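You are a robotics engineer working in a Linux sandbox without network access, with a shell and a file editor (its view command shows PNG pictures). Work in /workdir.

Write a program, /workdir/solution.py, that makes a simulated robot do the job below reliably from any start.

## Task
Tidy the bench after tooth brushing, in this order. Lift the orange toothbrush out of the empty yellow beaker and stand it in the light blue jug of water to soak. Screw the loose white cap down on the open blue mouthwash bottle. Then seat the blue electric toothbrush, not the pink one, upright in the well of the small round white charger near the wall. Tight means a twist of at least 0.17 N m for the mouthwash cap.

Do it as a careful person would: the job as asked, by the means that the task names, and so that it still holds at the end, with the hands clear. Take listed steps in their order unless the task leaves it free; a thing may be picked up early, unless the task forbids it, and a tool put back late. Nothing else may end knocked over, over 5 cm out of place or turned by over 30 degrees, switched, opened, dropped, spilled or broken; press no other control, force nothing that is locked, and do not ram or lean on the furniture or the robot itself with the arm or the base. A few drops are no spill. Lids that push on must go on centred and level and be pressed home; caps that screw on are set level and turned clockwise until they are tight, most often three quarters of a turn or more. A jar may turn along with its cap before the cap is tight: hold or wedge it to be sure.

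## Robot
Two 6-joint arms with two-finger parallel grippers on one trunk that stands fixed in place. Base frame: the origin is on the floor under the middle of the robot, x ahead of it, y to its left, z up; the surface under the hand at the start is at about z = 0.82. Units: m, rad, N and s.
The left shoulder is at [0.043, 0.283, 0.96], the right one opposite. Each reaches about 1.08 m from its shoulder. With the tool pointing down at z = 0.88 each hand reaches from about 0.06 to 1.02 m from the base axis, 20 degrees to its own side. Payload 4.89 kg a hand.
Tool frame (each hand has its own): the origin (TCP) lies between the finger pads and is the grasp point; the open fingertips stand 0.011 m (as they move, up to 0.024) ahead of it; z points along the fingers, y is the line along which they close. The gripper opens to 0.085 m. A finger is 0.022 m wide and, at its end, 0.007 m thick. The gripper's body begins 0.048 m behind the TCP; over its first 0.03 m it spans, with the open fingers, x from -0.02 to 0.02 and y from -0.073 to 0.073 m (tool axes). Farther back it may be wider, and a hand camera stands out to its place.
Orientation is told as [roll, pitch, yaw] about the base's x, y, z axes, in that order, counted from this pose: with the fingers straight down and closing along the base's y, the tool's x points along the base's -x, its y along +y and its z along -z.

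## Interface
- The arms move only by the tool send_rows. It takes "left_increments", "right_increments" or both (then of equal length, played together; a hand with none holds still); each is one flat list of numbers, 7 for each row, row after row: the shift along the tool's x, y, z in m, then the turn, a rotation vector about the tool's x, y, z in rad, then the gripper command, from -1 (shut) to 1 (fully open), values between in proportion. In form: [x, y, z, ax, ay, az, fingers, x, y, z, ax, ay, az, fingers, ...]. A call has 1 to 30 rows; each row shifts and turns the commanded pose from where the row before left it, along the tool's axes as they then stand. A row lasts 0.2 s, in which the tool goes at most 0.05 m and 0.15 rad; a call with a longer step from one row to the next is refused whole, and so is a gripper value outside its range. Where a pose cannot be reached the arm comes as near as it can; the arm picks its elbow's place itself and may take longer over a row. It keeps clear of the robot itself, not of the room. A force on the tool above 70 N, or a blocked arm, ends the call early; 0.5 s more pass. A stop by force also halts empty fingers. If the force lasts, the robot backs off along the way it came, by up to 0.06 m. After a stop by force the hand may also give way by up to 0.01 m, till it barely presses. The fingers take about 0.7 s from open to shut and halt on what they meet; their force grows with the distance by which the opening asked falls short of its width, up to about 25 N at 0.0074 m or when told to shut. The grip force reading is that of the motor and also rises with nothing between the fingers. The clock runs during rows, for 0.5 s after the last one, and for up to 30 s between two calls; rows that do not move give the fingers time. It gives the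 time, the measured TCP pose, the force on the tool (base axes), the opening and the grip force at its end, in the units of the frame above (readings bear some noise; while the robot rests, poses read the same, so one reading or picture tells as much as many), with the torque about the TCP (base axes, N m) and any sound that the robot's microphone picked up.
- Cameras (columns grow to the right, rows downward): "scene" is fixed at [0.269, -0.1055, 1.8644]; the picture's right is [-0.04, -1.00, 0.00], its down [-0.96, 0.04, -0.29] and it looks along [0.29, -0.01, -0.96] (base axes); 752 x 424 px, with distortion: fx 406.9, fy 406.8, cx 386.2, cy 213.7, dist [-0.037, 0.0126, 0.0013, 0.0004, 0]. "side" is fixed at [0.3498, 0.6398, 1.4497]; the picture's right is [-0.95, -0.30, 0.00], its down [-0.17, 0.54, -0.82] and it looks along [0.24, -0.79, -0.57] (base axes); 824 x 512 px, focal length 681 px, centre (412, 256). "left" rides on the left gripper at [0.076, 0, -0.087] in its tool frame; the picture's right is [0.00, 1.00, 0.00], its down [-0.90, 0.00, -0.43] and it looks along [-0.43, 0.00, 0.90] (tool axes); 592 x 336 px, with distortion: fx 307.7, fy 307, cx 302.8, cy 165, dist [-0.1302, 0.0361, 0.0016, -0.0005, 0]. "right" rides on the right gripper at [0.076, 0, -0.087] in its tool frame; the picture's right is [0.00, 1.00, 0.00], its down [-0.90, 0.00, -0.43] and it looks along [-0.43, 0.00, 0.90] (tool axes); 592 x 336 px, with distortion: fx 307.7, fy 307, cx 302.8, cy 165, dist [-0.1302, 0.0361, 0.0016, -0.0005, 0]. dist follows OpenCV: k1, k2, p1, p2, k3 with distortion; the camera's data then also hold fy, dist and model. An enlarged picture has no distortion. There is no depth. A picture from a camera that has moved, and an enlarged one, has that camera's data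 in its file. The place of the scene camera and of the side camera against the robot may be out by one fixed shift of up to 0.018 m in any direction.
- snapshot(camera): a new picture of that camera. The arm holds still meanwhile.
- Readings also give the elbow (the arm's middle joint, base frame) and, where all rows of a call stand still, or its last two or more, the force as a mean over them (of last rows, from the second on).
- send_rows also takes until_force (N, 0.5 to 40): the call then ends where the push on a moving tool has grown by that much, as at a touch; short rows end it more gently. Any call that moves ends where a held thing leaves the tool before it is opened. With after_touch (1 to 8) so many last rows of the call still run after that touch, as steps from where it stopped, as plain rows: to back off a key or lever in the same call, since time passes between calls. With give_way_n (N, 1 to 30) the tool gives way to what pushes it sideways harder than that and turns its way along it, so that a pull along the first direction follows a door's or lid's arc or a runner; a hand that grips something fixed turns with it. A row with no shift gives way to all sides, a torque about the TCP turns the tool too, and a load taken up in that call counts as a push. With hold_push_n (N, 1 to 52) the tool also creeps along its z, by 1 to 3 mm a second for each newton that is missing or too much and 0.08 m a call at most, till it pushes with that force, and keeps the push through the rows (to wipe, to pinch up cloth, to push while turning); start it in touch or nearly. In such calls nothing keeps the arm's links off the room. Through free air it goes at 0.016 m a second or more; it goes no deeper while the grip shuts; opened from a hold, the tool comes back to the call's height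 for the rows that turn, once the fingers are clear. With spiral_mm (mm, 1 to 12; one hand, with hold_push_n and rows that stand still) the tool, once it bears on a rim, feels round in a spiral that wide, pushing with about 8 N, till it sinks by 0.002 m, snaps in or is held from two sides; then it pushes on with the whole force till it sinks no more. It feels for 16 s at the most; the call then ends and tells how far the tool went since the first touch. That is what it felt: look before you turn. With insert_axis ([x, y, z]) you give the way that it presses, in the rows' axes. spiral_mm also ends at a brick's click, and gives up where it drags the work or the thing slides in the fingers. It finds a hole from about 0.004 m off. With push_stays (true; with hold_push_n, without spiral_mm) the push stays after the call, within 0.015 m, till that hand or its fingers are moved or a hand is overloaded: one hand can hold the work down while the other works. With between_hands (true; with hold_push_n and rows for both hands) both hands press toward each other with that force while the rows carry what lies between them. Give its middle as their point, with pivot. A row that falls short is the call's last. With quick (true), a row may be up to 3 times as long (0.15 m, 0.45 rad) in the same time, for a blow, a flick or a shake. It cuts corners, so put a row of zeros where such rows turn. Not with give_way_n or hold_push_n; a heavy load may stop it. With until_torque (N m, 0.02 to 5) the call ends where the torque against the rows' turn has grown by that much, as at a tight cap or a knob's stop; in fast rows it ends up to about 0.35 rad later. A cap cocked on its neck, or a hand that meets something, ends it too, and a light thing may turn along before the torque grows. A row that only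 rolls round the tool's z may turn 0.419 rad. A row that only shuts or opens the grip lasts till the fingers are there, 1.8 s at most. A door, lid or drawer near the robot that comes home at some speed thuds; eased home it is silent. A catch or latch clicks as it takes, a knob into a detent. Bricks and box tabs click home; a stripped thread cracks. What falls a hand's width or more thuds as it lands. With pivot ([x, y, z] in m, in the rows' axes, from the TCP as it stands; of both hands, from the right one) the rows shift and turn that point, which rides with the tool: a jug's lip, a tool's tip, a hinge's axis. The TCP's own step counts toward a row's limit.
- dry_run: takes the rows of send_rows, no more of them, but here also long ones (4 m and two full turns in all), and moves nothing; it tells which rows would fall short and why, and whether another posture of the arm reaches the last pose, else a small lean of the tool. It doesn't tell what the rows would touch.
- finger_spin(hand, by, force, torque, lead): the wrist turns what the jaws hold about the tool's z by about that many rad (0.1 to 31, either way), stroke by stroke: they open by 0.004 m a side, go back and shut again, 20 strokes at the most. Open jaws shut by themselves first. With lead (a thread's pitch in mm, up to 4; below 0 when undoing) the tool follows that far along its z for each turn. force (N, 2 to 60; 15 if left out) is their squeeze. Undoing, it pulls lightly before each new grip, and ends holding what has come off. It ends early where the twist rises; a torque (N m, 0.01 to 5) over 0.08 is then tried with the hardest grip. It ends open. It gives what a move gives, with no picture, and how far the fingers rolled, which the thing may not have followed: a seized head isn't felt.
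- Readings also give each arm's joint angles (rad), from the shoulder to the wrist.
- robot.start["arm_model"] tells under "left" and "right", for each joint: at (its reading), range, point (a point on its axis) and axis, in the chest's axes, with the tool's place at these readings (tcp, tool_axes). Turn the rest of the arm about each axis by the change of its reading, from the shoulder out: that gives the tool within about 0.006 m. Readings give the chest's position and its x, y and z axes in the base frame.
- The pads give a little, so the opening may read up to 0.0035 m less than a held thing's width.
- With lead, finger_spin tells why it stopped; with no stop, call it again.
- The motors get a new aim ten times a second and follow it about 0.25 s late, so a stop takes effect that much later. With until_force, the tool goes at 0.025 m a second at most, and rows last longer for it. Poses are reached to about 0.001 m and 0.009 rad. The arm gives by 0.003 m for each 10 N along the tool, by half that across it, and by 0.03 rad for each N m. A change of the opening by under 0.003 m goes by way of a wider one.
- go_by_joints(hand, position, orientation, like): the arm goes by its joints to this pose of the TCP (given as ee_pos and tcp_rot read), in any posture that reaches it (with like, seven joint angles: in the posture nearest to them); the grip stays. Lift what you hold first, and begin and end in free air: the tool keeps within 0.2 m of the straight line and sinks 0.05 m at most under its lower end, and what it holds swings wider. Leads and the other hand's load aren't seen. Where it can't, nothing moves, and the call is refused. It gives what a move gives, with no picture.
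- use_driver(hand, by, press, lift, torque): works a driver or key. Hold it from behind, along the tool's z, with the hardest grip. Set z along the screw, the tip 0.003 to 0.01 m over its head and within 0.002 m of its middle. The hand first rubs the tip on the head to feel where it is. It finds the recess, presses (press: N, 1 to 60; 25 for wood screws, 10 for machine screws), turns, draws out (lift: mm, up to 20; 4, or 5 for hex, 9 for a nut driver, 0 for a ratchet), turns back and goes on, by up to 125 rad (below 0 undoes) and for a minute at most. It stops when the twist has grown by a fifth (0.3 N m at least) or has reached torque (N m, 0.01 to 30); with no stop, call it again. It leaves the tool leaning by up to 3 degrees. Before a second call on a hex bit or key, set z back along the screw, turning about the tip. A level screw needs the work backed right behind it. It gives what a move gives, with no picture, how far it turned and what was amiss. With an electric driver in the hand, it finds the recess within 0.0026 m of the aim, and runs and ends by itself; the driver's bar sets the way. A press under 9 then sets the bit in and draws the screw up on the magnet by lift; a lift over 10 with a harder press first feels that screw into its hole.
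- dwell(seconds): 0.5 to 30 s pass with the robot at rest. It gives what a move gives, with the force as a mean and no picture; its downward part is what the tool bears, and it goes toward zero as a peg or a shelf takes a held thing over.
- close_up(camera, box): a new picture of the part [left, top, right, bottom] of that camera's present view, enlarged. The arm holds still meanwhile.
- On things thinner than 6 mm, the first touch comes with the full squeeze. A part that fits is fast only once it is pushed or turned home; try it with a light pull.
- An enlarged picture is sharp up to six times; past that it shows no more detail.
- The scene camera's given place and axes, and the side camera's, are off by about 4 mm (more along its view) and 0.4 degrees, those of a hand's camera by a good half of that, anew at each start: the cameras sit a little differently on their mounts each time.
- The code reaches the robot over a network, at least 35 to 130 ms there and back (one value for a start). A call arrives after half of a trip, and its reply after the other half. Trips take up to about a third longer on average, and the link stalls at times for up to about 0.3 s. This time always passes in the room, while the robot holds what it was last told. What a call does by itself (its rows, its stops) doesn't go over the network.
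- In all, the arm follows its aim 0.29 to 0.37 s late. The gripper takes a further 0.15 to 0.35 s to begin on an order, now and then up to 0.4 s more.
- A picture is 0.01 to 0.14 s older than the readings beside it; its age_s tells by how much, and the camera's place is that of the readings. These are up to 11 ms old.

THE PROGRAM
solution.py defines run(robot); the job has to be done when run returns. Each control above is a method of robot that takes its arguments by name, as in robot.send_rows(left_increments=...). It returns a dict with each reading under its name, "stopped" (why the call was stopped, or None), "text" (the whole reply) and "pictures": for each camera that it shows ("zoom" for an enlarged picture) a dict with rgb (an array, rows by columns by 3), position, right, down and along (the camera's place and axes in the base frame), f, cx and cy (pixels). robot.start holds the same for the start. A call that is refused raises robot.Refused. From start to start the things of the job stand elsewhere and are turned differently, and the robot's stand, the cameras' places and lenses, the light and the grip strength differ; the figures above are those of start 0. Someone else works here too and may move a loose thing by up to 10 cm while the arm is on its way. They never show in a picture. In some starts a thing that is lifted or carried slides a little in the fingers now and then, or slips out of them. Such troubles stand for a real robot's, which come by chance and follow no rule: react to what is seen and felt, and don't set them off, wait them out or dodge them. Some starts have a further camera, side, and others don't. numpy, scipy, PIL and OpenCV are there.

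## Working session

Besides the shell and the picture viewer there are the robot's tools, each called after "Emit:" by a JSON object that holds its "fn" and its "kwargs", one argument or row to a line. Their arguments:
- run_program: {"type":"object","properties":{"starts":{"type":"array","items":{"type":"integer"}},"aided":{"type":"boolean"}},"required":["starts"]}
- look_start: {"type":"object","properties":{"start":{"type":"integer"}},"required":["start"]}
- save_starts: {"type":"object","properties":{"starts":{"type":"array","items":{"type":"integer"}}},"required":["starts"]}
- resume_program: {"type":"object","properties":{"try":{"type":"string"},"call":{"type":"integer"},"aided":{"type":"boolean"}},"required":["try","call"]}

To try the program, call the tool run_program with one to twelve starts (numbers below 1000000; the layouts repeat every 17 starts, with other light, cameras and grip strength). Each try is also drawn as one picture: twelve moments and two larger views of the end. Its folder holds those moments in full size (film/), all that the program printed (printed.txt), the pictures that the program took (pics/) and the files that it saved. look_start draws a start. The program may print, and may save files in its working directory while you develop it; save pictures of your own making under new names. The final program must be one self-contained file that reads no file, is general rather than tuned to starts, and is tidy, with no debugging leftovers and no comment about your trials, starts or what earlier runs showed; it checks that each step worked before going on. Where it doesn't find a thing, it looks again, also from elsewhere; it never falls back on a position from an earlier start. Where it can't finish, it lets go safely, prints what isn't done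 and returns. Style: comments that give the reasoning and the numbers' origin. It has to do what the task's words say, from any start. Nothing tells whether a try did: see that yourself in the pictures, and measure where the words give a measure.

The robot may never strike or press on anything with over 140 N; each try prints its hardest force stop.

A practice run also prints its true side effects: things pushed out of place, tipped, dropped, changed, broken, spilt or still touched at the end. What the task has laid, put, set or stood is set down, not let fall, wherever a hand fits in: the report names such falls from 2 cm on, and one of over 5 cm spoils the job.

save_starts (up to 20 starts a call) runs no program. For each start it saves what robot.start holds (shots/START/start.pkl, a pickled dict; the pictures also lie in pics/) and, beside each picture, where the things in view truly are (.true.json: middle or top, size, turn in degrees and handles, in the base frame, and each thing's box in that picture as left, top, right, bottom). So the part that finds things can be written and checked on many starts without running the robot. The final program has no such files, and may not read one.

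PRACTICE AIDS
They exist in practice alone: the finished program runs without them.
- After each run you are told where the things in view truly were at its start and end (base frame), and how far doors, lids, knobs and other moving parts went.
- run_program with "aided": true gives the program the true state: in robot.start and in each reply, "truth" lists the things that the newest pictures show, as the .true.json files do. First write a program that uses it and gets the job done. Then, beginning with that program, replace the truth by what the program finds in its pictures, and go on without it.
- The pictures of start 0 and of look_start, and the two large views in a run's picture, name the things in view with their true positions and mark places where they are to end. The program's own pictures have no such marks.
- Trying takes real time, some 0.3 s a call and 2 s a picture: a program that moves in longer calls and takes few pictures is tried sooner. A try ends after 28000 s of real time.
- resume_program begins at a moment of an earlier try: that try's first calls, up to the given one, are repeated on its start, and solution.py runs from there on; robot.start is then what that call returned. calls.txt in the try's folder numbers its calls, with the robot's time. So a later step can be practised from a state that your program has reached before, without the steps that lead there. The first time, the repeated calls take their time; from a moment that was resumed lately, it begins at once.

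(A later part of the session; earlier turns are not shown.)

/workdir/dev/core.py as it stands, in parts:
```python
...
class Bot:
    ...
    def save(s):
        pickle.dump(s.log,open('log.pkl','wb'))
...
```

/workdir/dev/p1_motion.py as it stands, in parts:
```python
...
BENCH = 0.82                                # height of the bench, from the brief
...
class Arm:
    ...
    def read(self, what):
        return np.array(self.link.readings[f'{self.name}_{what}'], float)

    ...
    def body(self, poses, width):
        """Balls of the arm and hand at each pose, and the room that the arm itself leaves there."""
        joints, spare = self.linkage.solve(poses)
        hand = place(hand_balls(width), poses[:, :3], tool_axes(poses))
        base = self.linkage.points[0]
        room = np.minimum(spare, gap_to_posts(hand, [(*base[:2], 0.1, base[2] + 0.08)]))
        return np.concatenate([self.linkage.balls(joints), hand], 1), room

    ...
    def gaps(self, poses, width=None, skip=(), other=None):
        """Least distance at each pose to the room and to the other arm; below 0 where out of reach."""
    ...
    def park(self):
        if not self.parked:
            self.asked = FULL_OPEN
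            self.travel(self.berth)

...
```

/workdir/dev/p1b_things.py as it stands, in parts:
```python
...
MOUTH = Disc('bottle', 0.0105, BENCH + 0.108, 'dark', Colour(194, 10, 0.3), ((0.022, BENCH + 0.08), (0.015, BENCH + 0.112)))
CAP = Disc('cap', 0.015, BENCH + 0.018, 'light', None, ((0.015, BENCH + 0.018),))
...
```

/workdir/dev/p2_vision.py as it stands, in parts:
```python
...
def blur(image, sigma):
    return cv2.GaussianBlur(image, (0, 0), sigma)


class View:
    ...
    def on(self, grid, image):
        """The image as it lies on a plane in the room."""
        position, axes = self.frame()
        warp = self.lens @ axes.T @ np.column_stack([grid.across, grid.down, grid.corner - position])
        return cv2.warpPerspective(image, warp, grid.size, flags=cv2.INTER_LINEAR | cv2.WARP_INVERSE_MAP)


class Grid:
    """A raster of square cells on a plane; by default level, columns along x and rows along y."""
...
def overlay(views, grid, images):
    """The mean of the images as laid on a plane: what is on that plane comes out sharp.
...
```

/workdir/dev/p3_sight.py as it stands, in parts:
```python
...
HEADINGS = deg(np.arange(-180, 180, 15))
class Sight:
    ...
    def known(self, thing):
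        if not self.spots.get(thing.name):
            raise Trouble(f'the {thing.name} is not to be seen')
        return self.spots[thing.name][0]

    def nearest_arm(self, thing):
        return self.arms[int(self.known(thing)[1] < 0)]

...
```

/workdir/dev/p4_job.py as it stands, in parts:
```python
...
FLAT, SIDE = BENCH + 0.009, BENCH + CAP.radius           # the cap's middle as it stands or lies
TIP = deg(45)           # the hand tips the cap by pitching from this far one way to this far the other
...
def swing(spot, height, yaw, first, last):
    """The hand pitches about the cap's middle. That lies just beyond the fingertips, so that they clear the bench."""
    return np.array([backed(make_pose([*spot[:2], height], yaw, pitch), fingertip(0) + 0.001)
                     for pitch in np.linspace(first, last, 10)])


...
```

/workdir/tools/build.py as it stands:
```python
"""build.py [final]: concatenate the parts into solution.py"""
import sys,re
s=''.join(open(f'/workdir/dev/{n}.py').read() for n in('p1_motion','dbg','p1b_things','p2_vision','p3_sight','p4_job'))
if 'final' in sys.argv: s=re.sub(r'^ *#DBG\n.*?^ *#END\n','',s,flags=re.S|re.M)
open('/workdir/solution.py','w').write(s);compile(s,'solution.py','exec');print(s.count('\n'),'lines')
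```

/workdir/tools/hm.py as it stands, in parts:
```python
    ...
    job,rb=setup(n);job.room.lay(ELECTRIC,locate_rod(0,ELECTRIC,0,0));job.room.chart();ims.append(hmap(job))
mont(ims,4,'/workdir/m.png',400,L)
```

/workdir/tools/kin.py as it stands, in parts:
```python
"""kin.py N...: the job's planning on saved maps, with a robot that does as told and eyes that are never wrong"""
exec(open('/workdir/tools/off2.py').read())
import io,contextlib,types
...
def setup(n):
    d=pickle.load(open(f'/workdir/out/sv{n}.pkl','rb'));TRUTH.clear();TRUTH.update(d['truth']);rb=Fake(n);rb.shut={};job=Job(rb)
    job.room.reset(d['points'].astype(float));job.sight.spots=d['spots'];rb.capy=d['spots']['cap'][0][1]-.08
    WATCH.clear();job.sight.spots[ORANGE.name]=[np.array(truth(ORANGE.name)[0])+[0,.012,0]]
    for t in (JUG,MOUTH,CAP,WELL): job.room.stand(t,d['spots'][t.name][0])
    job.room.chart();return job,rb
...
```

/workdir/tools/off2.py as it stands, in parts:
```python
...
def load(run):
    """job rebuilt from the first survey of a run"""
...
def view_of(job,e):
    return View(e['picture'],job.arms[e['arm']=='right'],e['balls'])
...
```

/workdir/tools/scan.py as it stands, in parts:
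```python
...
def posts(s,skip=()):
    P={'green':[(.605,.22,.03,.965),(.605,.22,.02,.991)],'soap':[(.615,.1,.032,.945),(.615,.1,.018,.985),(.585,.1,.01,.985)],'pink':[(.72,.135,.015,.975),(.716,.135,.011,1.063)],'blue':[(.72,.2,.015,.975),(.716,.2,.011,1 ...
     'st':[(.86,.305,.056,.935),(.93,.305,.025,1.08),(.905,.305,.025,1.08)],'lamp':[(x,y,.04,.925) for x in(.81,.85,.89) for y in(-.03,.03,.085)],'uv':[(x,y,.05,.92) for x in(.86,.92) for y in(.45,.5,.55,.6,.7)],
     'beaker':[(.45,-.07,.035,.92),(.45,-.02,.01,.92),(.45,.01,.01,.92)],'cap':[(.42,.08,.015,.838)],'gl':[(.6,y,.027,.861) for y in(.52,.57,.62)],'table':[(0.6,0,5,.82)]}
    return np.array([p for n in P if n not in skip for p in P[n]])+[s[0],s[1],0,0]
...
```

```bash
cd /workdir && cat dev/p2_vision.py
```

```text
# ---------------------------------------------------------------------------
# Pictures. Only the hand cameras are used: they go where the view is clear,
# and the robot can measure their mounting error itself.
# ---------------------------------------------------------------------------
def blur(image, sigma):
    return cv2.GaussianBlur(image, (0, 0), sigma)


class View:
    """One picture without its distortion, and where it was taken from."""

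    def __init__(self, picture, arm, robot_balls):
        self.arm = arm
        self.stated = (np.array(picture['position'], float),
                       np.column_stack([picture['right'], picture['down'], picture['along']]))
        # The stated centre counts from the picture's corner, OpenCV's from the first pixel's middle.
        self.lens = np.array([[picture['f'], 0, picture['cx'] - 0.5],
                              [0, picture.get('fy', picture['f']), picture['cy'] - 0.5], [0, 0, 1]])
        self.rgb = np.asarray(picture['rgb'], np.float32)[..., :3]
        if picture.get('dist') is not None:
            self.rgb = cv2.undistort(self.rgb, self.lens, np.array(picture['dist'], float))
        self.grey = np.log(self.rgb.mean(2) + 8)         # in logs, edges look alike in any light
        self.clear = np.ones_like(self.grey)             # 0 where the robot hides the room
        self.clear[:2], self.clear[-2:], self.clear[:, :2], self.clear[:, -2:] = 0, 0, 0, 0
        for ball, depth in zip(robot_balls, self.local(robot_balls[:, :3])[:, 2]):
            if depth > ball[3] + 0.01:
                centre = self.pixels(ball[:3]).clip(-9999, 9999).astype(int)
                cv2.circle(self.clear, tuple(centre.tolist()), int(self.lens[0, 0] * (ball[3] + 0.003) / depth), 0, -1)

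    def shows(self, colour):
        """How well each pixel matches a colour, from 0 to 1, once the bench is made grey."""
        hue, saturation, _ = cv2.split(cv2.cvtColor(blur(self.rgb, 0.7) / self.arm.tint, cv2.COLOR_RGB2HSV))
        if colour is None:
            return ((0.22 - saturation) / 0.1).clip(0, 1)
        off = np.abs((hue - colour.hue + 180) % 360 - 180)
        return ((colour.spread - off) / 4 + 0.5).clip(0, 1) * ((saturation - colour.vivid) / 0.12 + 0.5).clip(0, 1)

    def frame(self, mount=None):
        (position, axes), mount = self.stated, self.arm.mount if mount is None else mount
        return position + axes @ mount[:3], axes @ Rotation.from_rotvec(mount[3:]).as_matrix()

    @property
    def position(self):
        return self.frame()[0]

    def local(self, points):
        position, axes = self.frame()
        return (np.asarray(points) - position) @ axes

    def pixels(self, points):
        seen = self.local(points) @ self.lens.T
        return seen[..., :2] / np.maximum(seen[..., 2:], 1e-6)

    def rays(self, pixels, mount=None):
        pixels = np.asarray(pixels, float)
        flat = np.concatenate([pixels, np.ones_like(pixels[..., :1])], -1)
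        return flat @ np.linalg.inv(self.lens).T @ self.frame(mount)[1].T

    def at_height(self, pixels, height, mount=None):
        position, rays = self.frame(mount)[0], self.rays(pixels, mount)
        return position + rays * ((height - position[2]) / rays[..., 2])[..., None]

    def on(self, grid, image):
        """The image as it lies on a plane in the room."""
        position, axes = self.frame()
        warp = self.lens @ axes.T @ np.column_stack([grid.across, grid.down, grid.corner - position])
        return cv2.warpPerspective(image, warp, grid.size, flags=cv2.INTER_LINEAR | cv2.WARP_INVERSE_MAP)


class Grid:
    """A raster of square cells on a plane; by default level, columns along x and rows along y."""

    def __init__(self, middle, extent, cell, across=(1, 0, 0), down=(0, 1, 0)):
        self.cell, self.across, self.down = cell, cell * np.array(across, float), cell * np.array(down, float)
        self.size = tuple(2 * int(round(e / cell)) + 1 for e in np.broadcast_to(extent, 2))
        self.corner = np.asarray(middle, float) - self.size[0] // 2 * self.across - self.size[1] // 2 * self.down

    def point(self, row, column):
        return self.corner + np.multiply.outer(row, self.down) + np.multiply.outer(column, self.across)


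def peak(score):
    """Row and column of the highest score, to a fraction of a cell, and that score."""
    index = np.array(np.unravel_index(np.argmax(score), score.shape))
    best, fine = float(score[tuple(index)]), index.astype(float)
    for axis, step in enumerate(np.eye(2, dtype=int)):
        if 0 < index[axis] < score.shape[axis] - 1:
            before, after = score[tuple(index - step)], score[tuple(index + step)]
            fine[axis] += (after - before) / (2 * (2 * best - before - after) + 1e-12)
    return (*fine, best)


def calibrate(views):
    """The camera's shift and turn off its stated place, from the bench's marbling.

    The stated place is some 2 mm and 0.25 degrees off. Views with the hand turned
    different ways then disagree on where a patch of bench lies; the true mount is
    the one that makes them agree.
    """
    grid, half, slack = Grid([0.5, np.mean([v.position[1] for v in views]), BENCH], (0.25, 0.45), 0.001), 20, 10
    plans = []
    for view in views:
        grey, clear = view.on(grid, view.grey), view.on(grid, view.clear)
        marbling = blur(grey, 1.2) - blur(grey, 7)
        # Marbling is faint. Strong contrast belongs to things, which stand off the plane.
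        spoilt = ((np.abs(marbling) > 0.12) | (clear < 1)).astype(np.uint8)
        plans.append((marbling, cv2.dilate(spoilt, np.ones((2 * half + 5,) * 2, np.uint8))))
    matches, edge = [], half + slack
    for (a, (first, spoilt_a)), (b, (second, spoilt_b)) in itertools.combinations(zip(views, plans), 2):
        spots = []
        for r, c in itertools.product(range(edge, grid.size[1] - edge, 30), range(edge, grid.size[0] - edge, 30)):
            if not (spoilt_a[r, c] or spoilt_b[r, c]):
                row, column, score = peak(cv2.matchTemplate(second[r - edge:r + edge, c - edge:c + edge],
                                                            first[r - half:r + half, c - half:c + half],
                                                            cv2.TM_CCOEFF_NORMED))
                if score > 0.6:
                    spots.append([grid.point(r, c), grid.point(r + row - slack, c + column - slack)])
        if spots:
            matches.append((a, a.pixels(np.array(spots)[:, 0]), b, b.pixels(np.array(spots)[:, 1])))
    spread = np.array([0.0025] * 3 + [deg(0.25)] * 3)

    def misfit(unknown):
        gaps = [a.at_height(in_a, BENCH, unknown * spread) - b.at_height(in_b, BENCH, unknown * spread)
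                for a, in_a, b, in_b in matches]
        return np.concatenate([*(gap[:, :2].ravel() / 0.002 for gap in gaps), unknown])
    fit = least_squares(misfit, np.zeros(6), loss='soft_l1', f_scale=0.5)
    #DBG
    print('   calibrate', sum(len(m[1]) for m in matches), (fit.x * spread * 1000).round(1), np.median(np.abs(fit.fun)).round(2))
    #END
    return fit.x * spread


def stereo(a, b):
    """Heights of what view a shows, from a view b taken level beside it.

    Laid flat on the bench, the two pictures differ only where something stands
    off it: by base * h / (H - h) along the line between the cameras, H being their
    height. Returns the grid and a height for each cell, NaN where there is no match.
    """
    base, above, cell = apart(a.position, b.position), a.position[2] - BENCH, 0.0018
    along = heading(bearing(b.position - a.position))
    # Search from the floor up to 0.31 m above the bench.
    least, most = (int(base * h / (above - h) / cell) for h in (-BENCH - 0.1, 0.31))
    grid = Grid(a.at_height(a.lens[:2, 2], BENCH) - along * most * cell / 2, (0.55 + most * cell / 2, 0.45), cell,
                along, np.cross(UP, along))
    plans, clear = [], [view.on(grid, view.clear) >= 1 for view in (a, b)]
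    for seed, view in enumerate((a, b)):
        logs = np.log(view.rgb + 8)
        plan = view.on(grid, logs - np.median(logs[view.clear > 0], 0)) * 90 + 170
        noise = np.random.default_rng(seed).integers(0, 255, plan.shape)    # hidden parts must match nothing
        plans.append(np.where(clear[seed][..., None], plan, noise).clip(0, 255).astype(np.uint8))
    matcher = cv2.StereoSGBM_create(least, (most - least) // 16 * 16 + 16, 5, P1=150, P2=1200, disp12MaxDiff=1,
                                    preFilterCap=31, uniquenessRatio=15, speckleWindowSize=40, speckleRange=2)
    shift = matcher.compute(*plans) / 16
    rows, columns = np.indices(shift.shape)
    sound = (shift >= least) & clear[0] & clear[1][rows, (columns - shift).astype(int).clip(0, grid.size[0] - 1)]
    return grid, np.where(sound, BENCH + above * shift * cell / (base + shift * cell), np.nan).astype(np.float32)


def surface_points(row):
    """Points on whatever stands on the bench, from a row of views.

    One pair alone makes stray points. A point is kept where two pairs or more
    agree on it, and more agree than see through it to something lower.
    """
    pairs = [(a.position, *stereo(a, b)) for a, b in [*zip(row, row[1:]), *zip(row[1:], row)]]
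    points = []
    for eye, grid, heights in pairs:
        rows, columns = np.nonzero(heights > BENCH + 0.012)
        points.append(eye + (grid.point(rows, columns) - eye) * ((eye[2] - heights[rows, columns]) / (eye[2] - BENCH))[:, None])
    points = np.vstack(points)
    points = points[np.unique((points / 0.003).astype(int) @ [1, 2000, 4000000], return_index=True)[1]]
    agree, doubt = np.zeros((2, len(points)))
    for eye, grid, heights in pairs:
        flat = eye + (points - eye) * ((eye[2] - BENCH) / (eye[2] - points[:, 2:]))
        cells = [(flat - grid.corner) @ step / grid.cell ** 2 for step in (grid.down, grid.across)]
        highest = cv2.dilate(np.nan_to_num(heights, nan=-1), np.ones((3, 3), np.uint8))
        here, near = (ndimage.map_coordinates(image, cells, order=0, cval=np.nan) for image in (heights, highest))
        agree += np.fmin(np.abs(here - points[:, 2]), np.abs(near - points[:, 2])) < 0.007
        doubt += np.isfinite(here) & (near < points[:, 2] - 0.012)
    return np.vstack(clusters(points[(agree >= 3) & (agree > doubt)], 0.006, 30))


def bench_tint(views):
    """The bench's colour in this camera and light. It fills the brighter part of a survey picture."""
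    pixels = np.vstack([view.rgb[view.clear > 0][::7] for view in views])
    return np.median(pixels[pixels.sum(1) > np.percentile(pixels.sum(1), 60)], 0)


def overlay(views, grid, images):
    """The mean of the images as laid on a plane: what is on that plane comes out sharp.

    Where only one of many views sees a cell, the mean there is toned down.
    """
    seen = sum(view.on(grid, view.clear) for view in views)
    total = sum(view.on(grid, image * view.clear) for view, image in zip(views, images))
    return total / np.maximum(seen, min(len(views), 3))


def face(view, disc):
    """An image in which the disc is lighter than what surrounds it."""
    return view.shows(disc.colour) if disc.shade == 'colour' else view.grey * (1 if disc.shade == 'light' else -1)


def find_discs(views, disc, middle, extent):
    """The places within `extent` of `middle` where the disc fits, the best first.

    The score is the share of its outline along which the picture's slope points to
    the centre, so it does not depend on the light; the colour inside weighs it.
    """
    cells = 8                                           # to the radius
    grid = Grid([*middle[:2], disc.height], np.add(extent, disc.radius), disc.radius / cells)
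    colours, slopes, seen = [view.shows(disc.colour) for view in views], 0, 0
    for view, colour in zip(views, colours):
        pixel = np.linalg.norm(view.position - [*middle[:2], disc.height]) / view.lens[0, 0]
        image = blur(face(view, disc), max(0.4, grid.cell / pixel / 3))
        slope = np.array(np.gradient(blur(view.on(grid, image), 0.8)))
        # Where a white thing should be, anything coloured is just in the way.
        weight = cv2.erode(view.on(grid, view.clear * (1 if disc.colour else colour)), np.ones((3, 3), np.uint8))
        slopes, seen = slopes + weight * slope / np.sqrt(np.sum(slope ** 2, 0) + 0.015 ** 2), seen + weight
    slopes /= np.maximum(seen, min(len(views), 3))
    offsets = np.mgrid[-cells - 2:cells + 3, -cells - 2:cells + 3].astype(np.float32)
    radii = np.hypot(*offsets) + 1e-6
    ring = np.exp(-(radii - cells) ** 2)
    score = -sum(cv2.filter2D(slope, -1, ring * offset / radii / ring.sum(), borderType=cv2.BORDER_CONSTANT)
                 for slope, offset in zip(slopes, offsets))
    score *= (2 * blur(overlay(views, grid, colours), cells / 2)).clip(0, 1)
    spots = []
    while len(spots) < 12 and score.max() > 0.3:
        row, column, best = peak(score)
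        spots.append(grid.point(row, column))
        cv2.circle(score, (int(column), int(row)), 2 * cells, 0, -1)
        #DBG
        SCORES[tuple(spots[-1])] = round(best, 2)
        #END
    return spots


def edges(view, image, starts, ends):
    """Where the image falls most steeply on each line from start to end; hidden lines are left out."""
    shares = np.linspace(0, 1, 61)
    pixels = view.pixels(starts[:, None] + (ends - starts)[:, None] * shares[:, None])
    profile, clear = (ndimage.map_coordinates(i, pixels[..., ::-1].transpose(2, 0, 1), order=1) for i in (image, view.clear))
    fall = -ndimage.gaussian_filter1d(profile, 2, axis=1, order=1, mode='nearest')
    # The middle of the steepest stretch is steadier than its one steepest step.
    nearby = np.abs(np.arange(len(shares)) - fall.argmax(1)[:, None]) <= 6
    weight = (fall - 0.6 * fall.max(1, keepdims=True)).clip(0) * nearby + 1e-12
    share = weight @ shares / weight.sum(1)
    return (starts + (ends - starts) * share[:, None])[(clear.min(1) > 0.99) & (fall.max(1) > 0.002)]


def fit_disc(view, disc, spot):
    """The disc's centre from its edge in an enlarged picture; None unless that edge is a true circle."""
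    spokes = turn(UP, np.linspace(0, 2 * np.pi, 90, endpoint=False)) @ [disc.radius, 0, 0]
    rim = edges(view, blur(face(view, disc), 1), spot + 0.8 * spokes, spot + 1.2 * spokes)[:, :2]
    if len(rim) < 33:
        return None
    fit = least_squares(lambda c: (np.linalg.norm(rim - c[:2], axis=1) - c[2]) / disc.radius,
                        [*spot[:2], disc.radius], loss='cauchy', f_scale=0.015)
    #DBG
    print('     fit', disc.name, fit.x, 'on', np.sum(np.abs(fit.fun) < 0.025), 'of', len(rim))
    #END
    if np.sum(np.abs(fit.fun) < 0.025) < 33 or abs(fit.x[2] / disc.radius - 1) > 0.12:
        return None
    return np.array([*fit.x[:2], spot[2]])


def crossing(views, points):
    """Where the lines of sight to the points meet, and by how much they miss it."""
    aside = [np.eye(3) - np.outer(*[unit(point - view.position)] * 2) for view, point in zip(views, points)]
    spot = np.linalg.solve(sum(aside), sum(a @ point for a, point in zip(aside, points)))
    return spot, max(np.linalg.norm(a @ (spot - point)) for a, point in zip(aside, points))


class Line(NamedTuple):
    """Where a brush is: its foot, and the direction from its top to its foot."""
    foot: np.ndarray
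    axis: np.ndarray

    def at(self, along):
        return self.foot - np.multiply.outer(along, self.axis)

    def balls(self, rod):
        return beads(*self.at([rod.radius, rod.length - rod.radius]), rod.radius, 0.012)

    def seen_from(self, pose):
        """The same line in the frame of a tool at that pose."""
        return Line((self.foot - pose[:3]) @ tool_axes(pose), self.axis @ tool_axes(pose))

    def placed(self, pose):
        """The way back: from the tool's frame to the base's."""
        return Line(pose[:3] + tool_axes(pose) @ self.foot, tool_axes(pose) @ self.axis)


def find_rod(views, rod, middle, extent, cell, shun=()):
    """Roughly where the brush is, either way round, or None; it is not sought within the posts to `shun`.

    The cells that have its colour in nearly all views make up its body.
    """
    images = [np.dstack([view.shows(rod.colour) * view.clear, view.clear]) for view in views]
    points = []
    for height in np.arange(BENCH, BENCH + 0.21, cell):
        grid = Grid([*middle[:2], height], extent, cell)
        coloured, seen = cv2.split(sum(view.on(grid, image) for view, image in zip(views, images)))
        points.append(grid.point(*np.nonzero(coloured > 0.72 * np.maximum(seen, 3))))
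    points = np.vstack(points)
    if len(points) and shun:
        points = points[gap_to_posts(dots(points), shun) > 0.01]
    # A white patch or key parts the colour; cells of 0.012 m bridge such gaps.
    for own in clusters(points, 0.012, 30)[:5]:
        centre = own.mean(0)
        axes = np.linalg.svd(own - centre, full_matrices=False)[2]
        along, aside = (own - centre) @ axes[0], (own - centre) @ axes[2]
        ends = np.percentile(along, [0.2, 99.8])
        #DBG
        print('   rod',rod.name,len(own),(centre+np.outer(ends,axes[0])).round(4).tolist(),'len',np.ptp(ends).round(3),'std',((own-centre)@axes.T).std(0).round(4),'skew',ends.sum().round(3))
        #END
        if 0.035 < np.ptp(ends) < 0.26 and aside.std() < 0.6 * rod.radius + 0.002:
            return Line(centre + (np.mean(ends) + np.mean(rod.coloured)) * axes[0], axes[0])
    return None


def mid_plane(view, colour, radius, a, b, reach):
    """The normal of the plane from the camera through the middle of a coloured rod, or None.

    The rod is sought within `reach` of the line from a to b. Both its edges are
    blurred alike, so its middle is truer than either.
    """
    cell, across = 0.0005, unit(np.cross(b - a, a - view.position))
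    grid = Grid((a + b) / 2, (reach + 3 * radius, np.linalg.norm(b - a) / 2), cell, across, unit(b - a))
    shares, sigma = np.linspace(0, 1, 40), 0.8 * radius / cell
    rows = np.round(shares * (grid.size[1] - 1)).astype(int)
    clear = ndimage.minimum_filter1d(view.on(grid, view.clear)[rows], int(2.8 * radius / cell), axis=1)
    # Closing along the rod mends the notch that a white key or patch cuts into its colour.
    plan = ndimage.grey_closing(view.on(grid, view.shows(colour.paled)), (int(0.025 / cell), 1))[rows]
    # 1 on the middle of a band as wide as the rod, 0 on a wide patch of the colour.
    ridge = -ndimage.gaussian_filter1d(plan, sigma, order=2) * sigma ** 2 / 0.46
    columns = grid.size[0] // 2 + np.arange(-int(reach / cell), int(reach / cell) + 1)
    lines = columns[:, None, None] * (1 - shares) + columns[:, None] * shares
    total = ndimage.map_coordinates(ridge.clip(0) * clear, np.broadcast_arrays(np.arange(len(rows)), lines), order=1).sum(-1)
    best = np.unravel_index(np.argmax(total), total.shape)
    #DBG
    print('     mid_plane', np.round([(best[0] - len(columns) // 2) * .5, (best[1] - len(columns) // 2) * .5, total.max() / 40, clear[:, grid.size[0] // 2].mean()], 2))
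    #END
    if total.max() < 0.15 * len(rows) or min(best) == 0 or max(best) == len(columns) - 1:
        return None
    # That ridge is broad; the colour's centroid in each row is sharper.
    own = plan * (np.abs(np.arange(grid.size[0]) - lines[best][:, None]) < 1.4 * radius / cell)
    middles = own @ np.arange(grid.size[0]) / (own.sum(1) + 1e-9)
    sound = (own.sum(1) > 0.5 * radius / cell) * clear[np.arange(len(rows)), lines[best].astype(int)]
    ends = least_squares(lambda e: sound * (e[0] * (1 - shares) + e[1] * shares - middles), columns[list(best)], loss='cauchy').x
    return unit(np.cross(*(grid.point(rows[[0, -1]], ends) - view.position)))


def slide_rod(views, rod, line, widest=1.0):
    """The line slid along itself till the width of the colour beside it matches the brush's; and how well.

    With a small `widest` only the colour's ends count, which look the same from all sides.
    """
    cell, gain = 0.001, 0
    stations, middle = np.arange(-0.02, rod.length + 0.02, cell), line.at(rod.length / 2)
    widths = np.interp(stations, *zip(*rod.widths), left=0, right=0)
    for view in views:
        # Seen aslant, each cross-section is an ellipse that spills over the stations beside it.
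        sights = line.at(stations) - view.position
        slant = np.abs(sights @ line.axis) / np.linalg.norm(np.cross(sights, line.axis), axis=1) + 1e-6
        model = np.sqrt((widths ** 2 - (2 * (stations[:, None] - stations) / slant) ** 2).clip(0, widest ** 2)).max(1)
        across = np.cross(line.axis, unit(middle - view.position))
        grid = Grid(middle, (rod.length / 2 + 0.1, 1.6 * rod.radius), cell, -line.axis, unit(across))
        width = (cell * np.sum(view.on(grid, view.shows(rod.colour.paled)) > 0.5, 0)).clip(max=model.max())
        weight = view.on(grid, view.clear).min(0) * (across @ across)    # a view square on tells most
        gain = gain + 2 * np.correlate(weight * width, model) - np.correlate(weight, model ** 2)
    return line._replace(foot=line.at(cell * (np.argmax(gain) - len(gain) // 2))), gain.max()


def fit_rod(views, rod, line, reach):
    """Where the planes through the brush from several cameras meet; None if they do not."""
    ends, eyes = line.at(rod.coloured), np.array([view.position for view in views])
    normals = [mid_plane(view, rod.colour, rod.radius, *ends, reach) for view in views]
    if any(normal is None for normal in normals):
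        return None
    normals, aside = np.array(normals), np.linalg.svd(line.axis[None])[2][1:]
    misses = np.sum(normals * eyes, 1)[:, None] - normals @ ends.T
    shifts, _, rank, _ = np.linalg.lstsq(normals @ aside.T, misses, rcond=0.2)
    ends, miss = ends + shifts.T @ aside, np.abs(normals @ aside.T @ shifts - misses).max()
    #DBG
    print('     fit_rod rank', rank, 'of', len(normals), 'miss', round(miss * 1000, 1))
    #END
    if rank < 2 or miss > 0.002:
        return None
    axis = unit(ends[0] - ends[1])
    return Line(ends[0] + rod.coloured[0] * axis, axis)


def locate_rod(views, rod, middle, shun):
    """Where the brush is, from three views of the place; None if they do not agree."""
    line = find_rod(views, rod, middle, 0.16, 0.003, shun)
    line = line and fit_rod(views, rod, line, 0.025)
    if line is None:
        return None
    ways = [line, Line(line.at(sum(rod.coloured)), -line.axis)]
    # A brush that stands up at all stands on its foot; one that lies may point either way.
    line, _ = max((slide_rod(views, rod, way) for way in ways if way.axis[2] < 0.7), key=lambda fit: fit[1])
    return fit_rod(views, rod, line, 0.008)
```

```bash
cd /workdir && python3 tools/build.py && cat tools/off2.py && cat > /tmp/sw.py <<'EOF'
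__name__='x'
exec(open('/workdir/tools/kin.py').read())
for n in (1,5,13,0,7):
    job,rb=setup(n);S=job.sight;arm=S.nearest_arm(CAP)
    with contextlib.redirect_stdout(io.StringIO()):
        arm.other.park()
    pl=S.known(CAP)
    job.room.posts.pop('cap')
    print(n,pl, S.known(MOUTH))
    for yaw in HEADINGS[::3]:
        p=swing(pl,FLAT,yaw,-TIP,TIP)
        b,room=arm.body(p,0.045)
        print(int(round(np.degrees(yaw))), (arm.gaps(p,0.045,('load',))*1000).round(), 'room',(room*1000).min().round(), 'bench',((b[...,2]-b[...,3]).min(-1)*1000-820).round())
EOF
python3 /tmp/sw.py
```

```text
1836 lines
import pickle,sys,time,re,os
os.environ.setdefault('OMP_NUM_THREADS','1')
src=''.join(open(f'/workdir/dev/{n}.py').read() for n in('p1_motion','dbg','p1b_things','p2_vision','p3_sight','p4_job'))
exec(compile(src,'dev','exec'))
def load(run):
    """job rebuilt from the first survey of a run"""
    log=pickle.load(open(f'/workdir/runs/{run}/log.pkl','rb'))
    n=int(run.split('start')[1])%17
    class Rb:
        start=pickle.load(open(f'/workdir/shots/{n}/start.pkl','rb'));Refused=KeyError
    job=Job(Rb);job.link.readings=dict(Rb.start)
    for a in job.arms:
        e=[e for e in log if e.get('arm')==a.name][-1];a.mount,a.tint=e['mount'],e['tint']
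    return job,log
def view_of(job,e):
    return View(e['picture'],job.arms[e['arm']=='right'],e['balls'])
def put(job,arm,pose,width=.085):
    r=job.link.readings;r[f'{arm.name}_ee_pos']=pose[:3];r[f'{arm.name}_width']=width
    r[f'{arm.name}_tcp_rot']=Rotation.from_matrix(tool_axes(pose)@FINGERS_DOWN).as_euler('xyz')
1 [0.419 0.03  0.838] [0.3358 0.1655 0.928 ]
-180 [  6.  22.  23.  19.  11.  -3. -11. -11. -14. -38.] room 35.0 bench [ 5.  7.  8.  9. 11. 11.  9.  8.  7.  5.]
-135 [  2.  -3.  -7.  -9.  -4.   6.  17.  23.  22. -16.] room 40.0 bench [ 5.  7.  8.  9. 11. 11.  9.  8.  7.  5.]
-90 [-26. -25. -13.  -1.  10.  25.  24.  23.  22.  20.] room 40.0 bench [ 5.  7.  8.  9. 11. 11.  9.  8.  7.  5.]
-45 [-26. -26. -13.   0.  10.  26.  22.   5.  -2.  -6.] room 40.0 bench [ 5.  7.  8.  9. 11. 11.  9.  8.  7.  5.]
0 [-38. -14. -11. -11.  -3.  11.  19.  23.  22.   6.] room 40.0 bench [ 5.  7.  8.  9. 11. 11.  9.  8.  7.  5.]
45 [-16.  22.  23.  17.   6.  -4.  -9.  -7.  -3.   2.] room 40.0 bench [ 5.  7.  8.  9. 11. 11.  9.  8.  7.  5.]
90 [ 20.  22.  23.  24.  16.  10.  -7. -21. -25. -26.] room 40.0 bench [ 5.  7.  8.  9. 11. 11.  9.  8.  7.  5.]
135 [ -6.  13.  19.  16.  11.   5.  -1. -13. -26. -26.] room -23.0 bench [ 5.  7.  8.  9. 11. 11.  9.  8.  7.  5.]
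5 [0.4695 0.0798 0.838 ] [0.6476 0.3667 0.928 ]
-180 [ 20.  22.  23.  23.  14.   1. -12. -12. -11. -34.] room 13.0 bench [ 5.  7.  8.  9. 11. 11.  9.  8.  7.  5.]
-135 [  5.   1.  -4.  -8.  -8.   2.  13.  20.  22. -10.] room 40.0 bench [ 5.  7.  8.  9. 11. 11.  9.  8.  7.  5.]
-90 [-24. -23. -12.   3.  12.  26.  24.  23.  22.  20.] room 40.0 bench [ 5.  7.  8.  9. 11. 11.  9.  8.  7.  5.]
-45 [-26. -24. -10.  -0.   8.  23.  24.  23.  22.  20.] room 40.0 bench [ 5.  7.  8.  9. 11. 11.  9.  8.  7.  5.]
0 [-34. -11. -12. -12.   1.  14.  23.  23.  22.  20.] room 40.0 bench [ 5.  7.  8.  9. 11. 11.  9.  8.  7.  5.]
45 [-10.  22.  20.  13.   2.  -8.  -8.  -4.   1.   5.] room 40.0 bench [ 5.  7.  8.  9. 11. 11.  9.  8.  7.  5.]
90 [ 20.  22.  23.  24.  23.   9.  -7. -20. -23. -23.] room 40.0 bench [ 5.  7.  8.  9. 11. 11.  9.  8.  7.  5.]
135 [ 20.  22.  23.  24.  20.  15.   7. -10. -24. -26.] room -1.0 bench [ 5.  7.  8.  9. 11. 11.  9.  8.  7.  5.]
13 [0.419  0.0804 0.838 ] [0.5266 0.1954 0.928 ]
-180 [ 20.  22.  23.  20.  11.  -2. -11. -11. -15. -36.] room 19.0 bench [ 5.  7.  8.  9. 11. 11.  9.  8.  7.  5.]
-135 [  2.  -1.  -8. -10.  -7.   7.  12.  -9. -22. -29.] room 40.0 bench [ 5.  7.  8.  9. 11. 11.  9.  8.  7.  5.]
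-90 [-26. -25. -13.   3.  14.  26.  24.  23.  22.  20.] room 40.0 bench [ 5.  7.  8.  9. 11. 11.  9.  8.  7.  5.]
-45 [-26. -25. -12.   1.  12.  26.  24.  23.  22.  20.] room 32.0 bench [ 5.  7.  8.  9. 11. 11.  9.  8.  7.  5.]
0 [-36. -15. -11. -11.  -2.  11.  20.  23.  22.  20.] room 40.0 bench [ 5.  7.  8.  9. 11. 11.  9.  8.  7.  5.]
45 [-17.   3.  23.  16.   7.  -7. -10.  -8.  -1.   2.] room 40.0 bench [ 5.  7.  8.  9. 11. 11.  9.  8.  7.  5.]
90 [ 20.  22.  23.  24.  25.  12.  -6. -21. -25. -26.] room 40.0 bench [ 5.  7.  8.  9. 11. 11.  9.  8.  7.  5.]
135 [ 20.  22.  23.  24.  21.  17.   5. -12. -25. -26.] room -10.0 bench [ 5.  7.  8.  9. 11. 11.  9.  8.  7.  5.]
0 [0.4192 0.0804 0.838 ] [0.5348 0.0965 0.928 ]
-180 [ 20.  22.  23.  23.  13.  -2. -19. -17. -18. -37.] room 19.0 bench [ 5.  7.  8.  9. 11. 11.  9.  8.  7.  5.]
-135 [  3.  -1.  -7. -11.  -6.   2.  13.  19.   3. -11.] room 40.0 bench [ 5.  7.  8.  9. 11. 11.  9.  8.  7.  5.]
-90 [-26. -21. -10.   1.  10.  24.  24.  23.  22.  20.] room 40.0 bench [ 5.  7.  8.  9. 11. 11.  9.  8.  7.  5.]
-45 [-26. -22.  -8.   1.   8.  23.  24.  23.  22.  20.] room 33.0 bench [ 5.  7.  8.  9. 11. 11.  9.  8.  7.  5.]
0 [-37. -22. -13. -12.  -0.  13.  23.  23.  22.  20.] room 40.0 bench [ 5.  7.  8.  9. 11. 11.  9.  8.  7.  5.]
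45 [-11.   3.  19.  13.   2.  -6. -11.  -7.  -1.   3.] room 40.0 bench [ 5.  7.  8.  9. 11. 11.  9.  8.  7.  5.]
90 [ 20.  22.  23.  24.  20.  14.  -6. -21. -21. -26.] room 40.0 bench [ 5.  7.  8.  9. 11. 11.  9.  8.  7.  5.]
135 [ 20.  22.  23.  24.  19.  18.   8.  -8. -22. -26.] room -10.0 bench [ 5.  7.  8.  9. 11. 11.  9.  8.  7.  5.]
7 [0.4697 0.0797 0.838 ] [0.5745 0.2768 0.928 ]
-180 [ 20.  22.  23.  20.  10.  -5. -12. -12. -15. -36.] room 13.0 bench [ 5.  7.  8.  9. 11. 11.  9.  8.  7.  5.]
-135 [  1.  -3. -10. -12.  -6.   7.  18.  23.  22. -13.] room 40.0 bench [ 5.  7.  8.  9. 11. 11.  9.  8.  7.  5.]
-90 [-26. -24. -11.   0.   8.  23.  24.  23.  22.  20.] room 40.0 bench [ 5.  7.  8.  9. 11. 11.  9.  8.  7.  5.]
-45 [-26. -25. -10.  -2.   7.  23.  24.  23.  22.  20.] room 40.0 bench [ 5.  7.  8.  9. 11. 11.  9.  8.  7.  5.]
0 [-36. -15. -12. -12.  -5.  10.  20.  23.  22.  20.] room 40.0 bench [ 5.  7.  8.  9. 11. 11.  9.  8.  7.  5.]
45 [-13.  22.  23.  18.   7.  -6. -12. -10.  -3.   1.] room 40.0 bench [ 5.  7.  8.  9. 11. 11.  9.  8.  7.  5.]
90 [ 20.  22.  23.  24.  20.  10.  -7. -21. -24. -26.] room 40.0 bench [ 5.  7.  8.  9. 11. 11.  9.  8.  7.  5.]
135 [ 20.  22.  23.  24.  18.  15.   6. -10. -25. -26.] room -1.0 bench [ 5.  7.  8.  9. 11. 11.  9.  8.  7.  5.]
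```

```bash
cd /workdir && cat > /tmp/bare.py <<'EOF'
exec(open('/workdir/tools/off2.py').read())
ims=[]
for run in sys.argv[1:]:
    job,log=load(run)
    vs=[view_of(job,e) for e in log[:32] if 'picture' in e]
    g=Grid([.6,0,BENCH],(.42,.7),.002)
    seen=sum(v.on(g,v.clear) for v in vs)
    rgb=sum(v.on(g,(v.rgb/v.arm.tint*v.clear[...,None]).astype(np.float32)) for v in vs)/np.maximum(seen,1)[...,None]
    ims.append(np.flip(np.swapaxes((rgb*200).clip(0,255).astype(np.uint8),0,1),(0,1)))
from PIL import Image
Image.fromarray(np.vstack([np.hstack(ims[i:i+2]) for i in range(0,len(ims),2)])).save('/workdir/m.png')
EOF
python3 /tmp/bare.py 017_start18 017_start20 017_start22 017_start41
```

```text
(no output)
```

View /workdir/m.png

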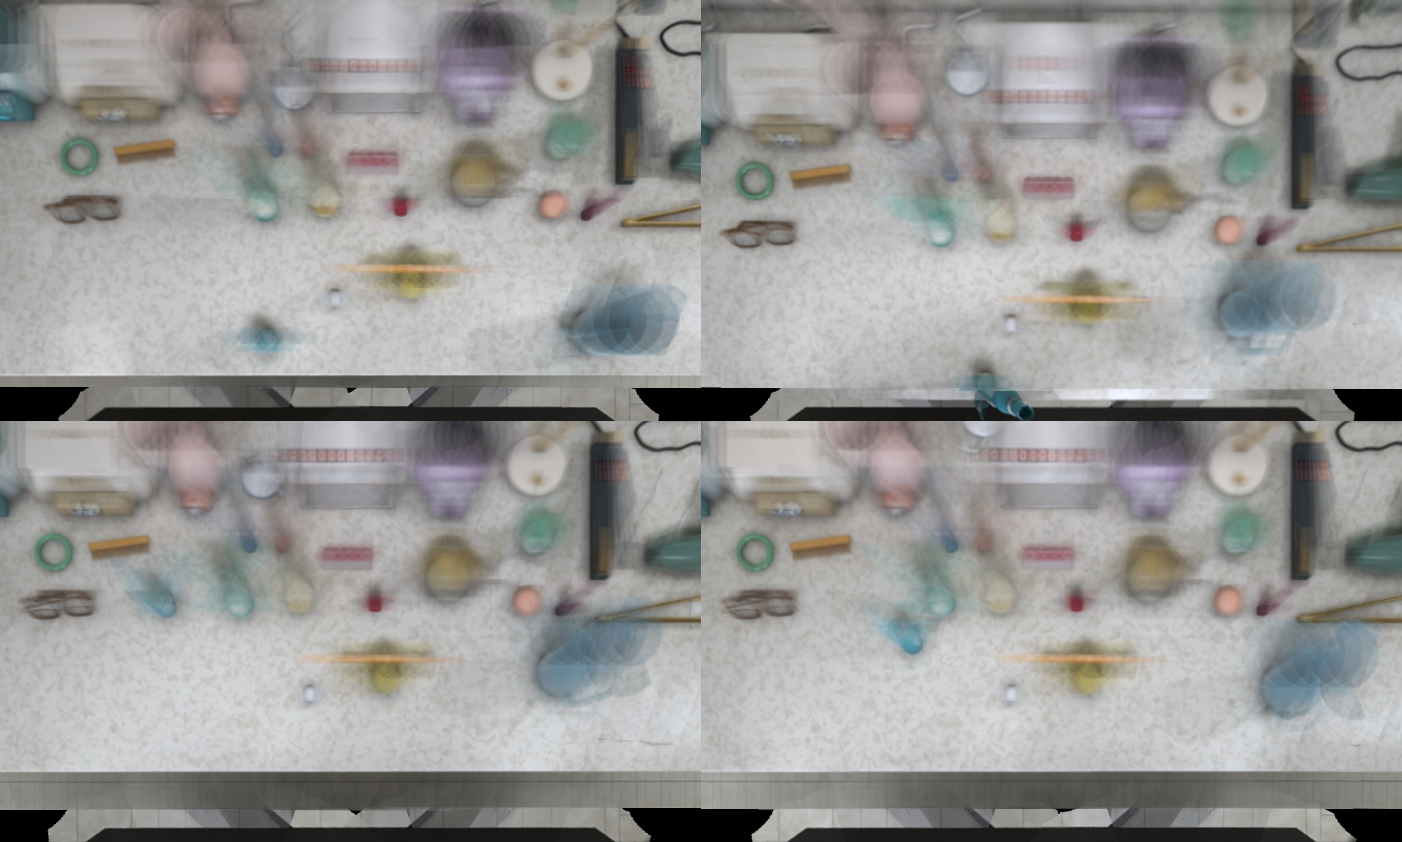

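```bash
cd /workdir && cat > /tmp/bare.py <<'EOF'
exec(open('/workdir/tools/off2.py').read())
def bare_places(views):
    grid = Grid([0.65, 0, BENCH], (0.4, 0.6), 0.005)
    likeness = []
    for view in views:
        logs = np.log((blur(view.rgb, 1.5) + 1) / view.arm.tint)
        likeness.append(np.float32((np.abs(logs.mean(2)) < 0.5) & (np.ptp(logs, axis=2) < 0.15)))
    share = overlay(views, grid, likeness)
    return grid, share, ndimage.minimum_filter(share, 15) > 0.7
ims=[]
for run in sys.argv[1:]:
    job,log=load(run)
    vs=[view_of(job,e) for e in log[:32] if 'picture' in e]
    vs=[vs[i+o] for o in (0,16) for i in (0,2,4,6,7,9,11,13,14,15)]
    g,share,ok=bare_places(vs)
    im=np.dstack([share*255,share*255,np.where(ok,0,share*255)])
    ims.append(cv2.resize(np.flip(np.swapaxes(im.clip(0,255).astype(np.uint8),0,1),(0,1)),None,fx=2,fy=2,interpolation=0))
from PIL import Image
Image.fromarray(np.vstack([np.hstack(ims[i:i+3]) for i in range(0,len(ims),3)])).save('/workdir/m.png')
EOF
python3 /tmp/bare.py 017_start18 017_start20 017_start22 017_start41 017_start25 017_start29 017_start31 017_start40 017_start43; grep -n -i -A12 "side effect\|fell\|fall" runs/017_start18/*.txt | grep -v dbg | head -30; ls runs/017_start18
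```

```text
calls.txt
dbg.txt
film
film.png
log.pkl
pics
printed.txt
solution.py
```

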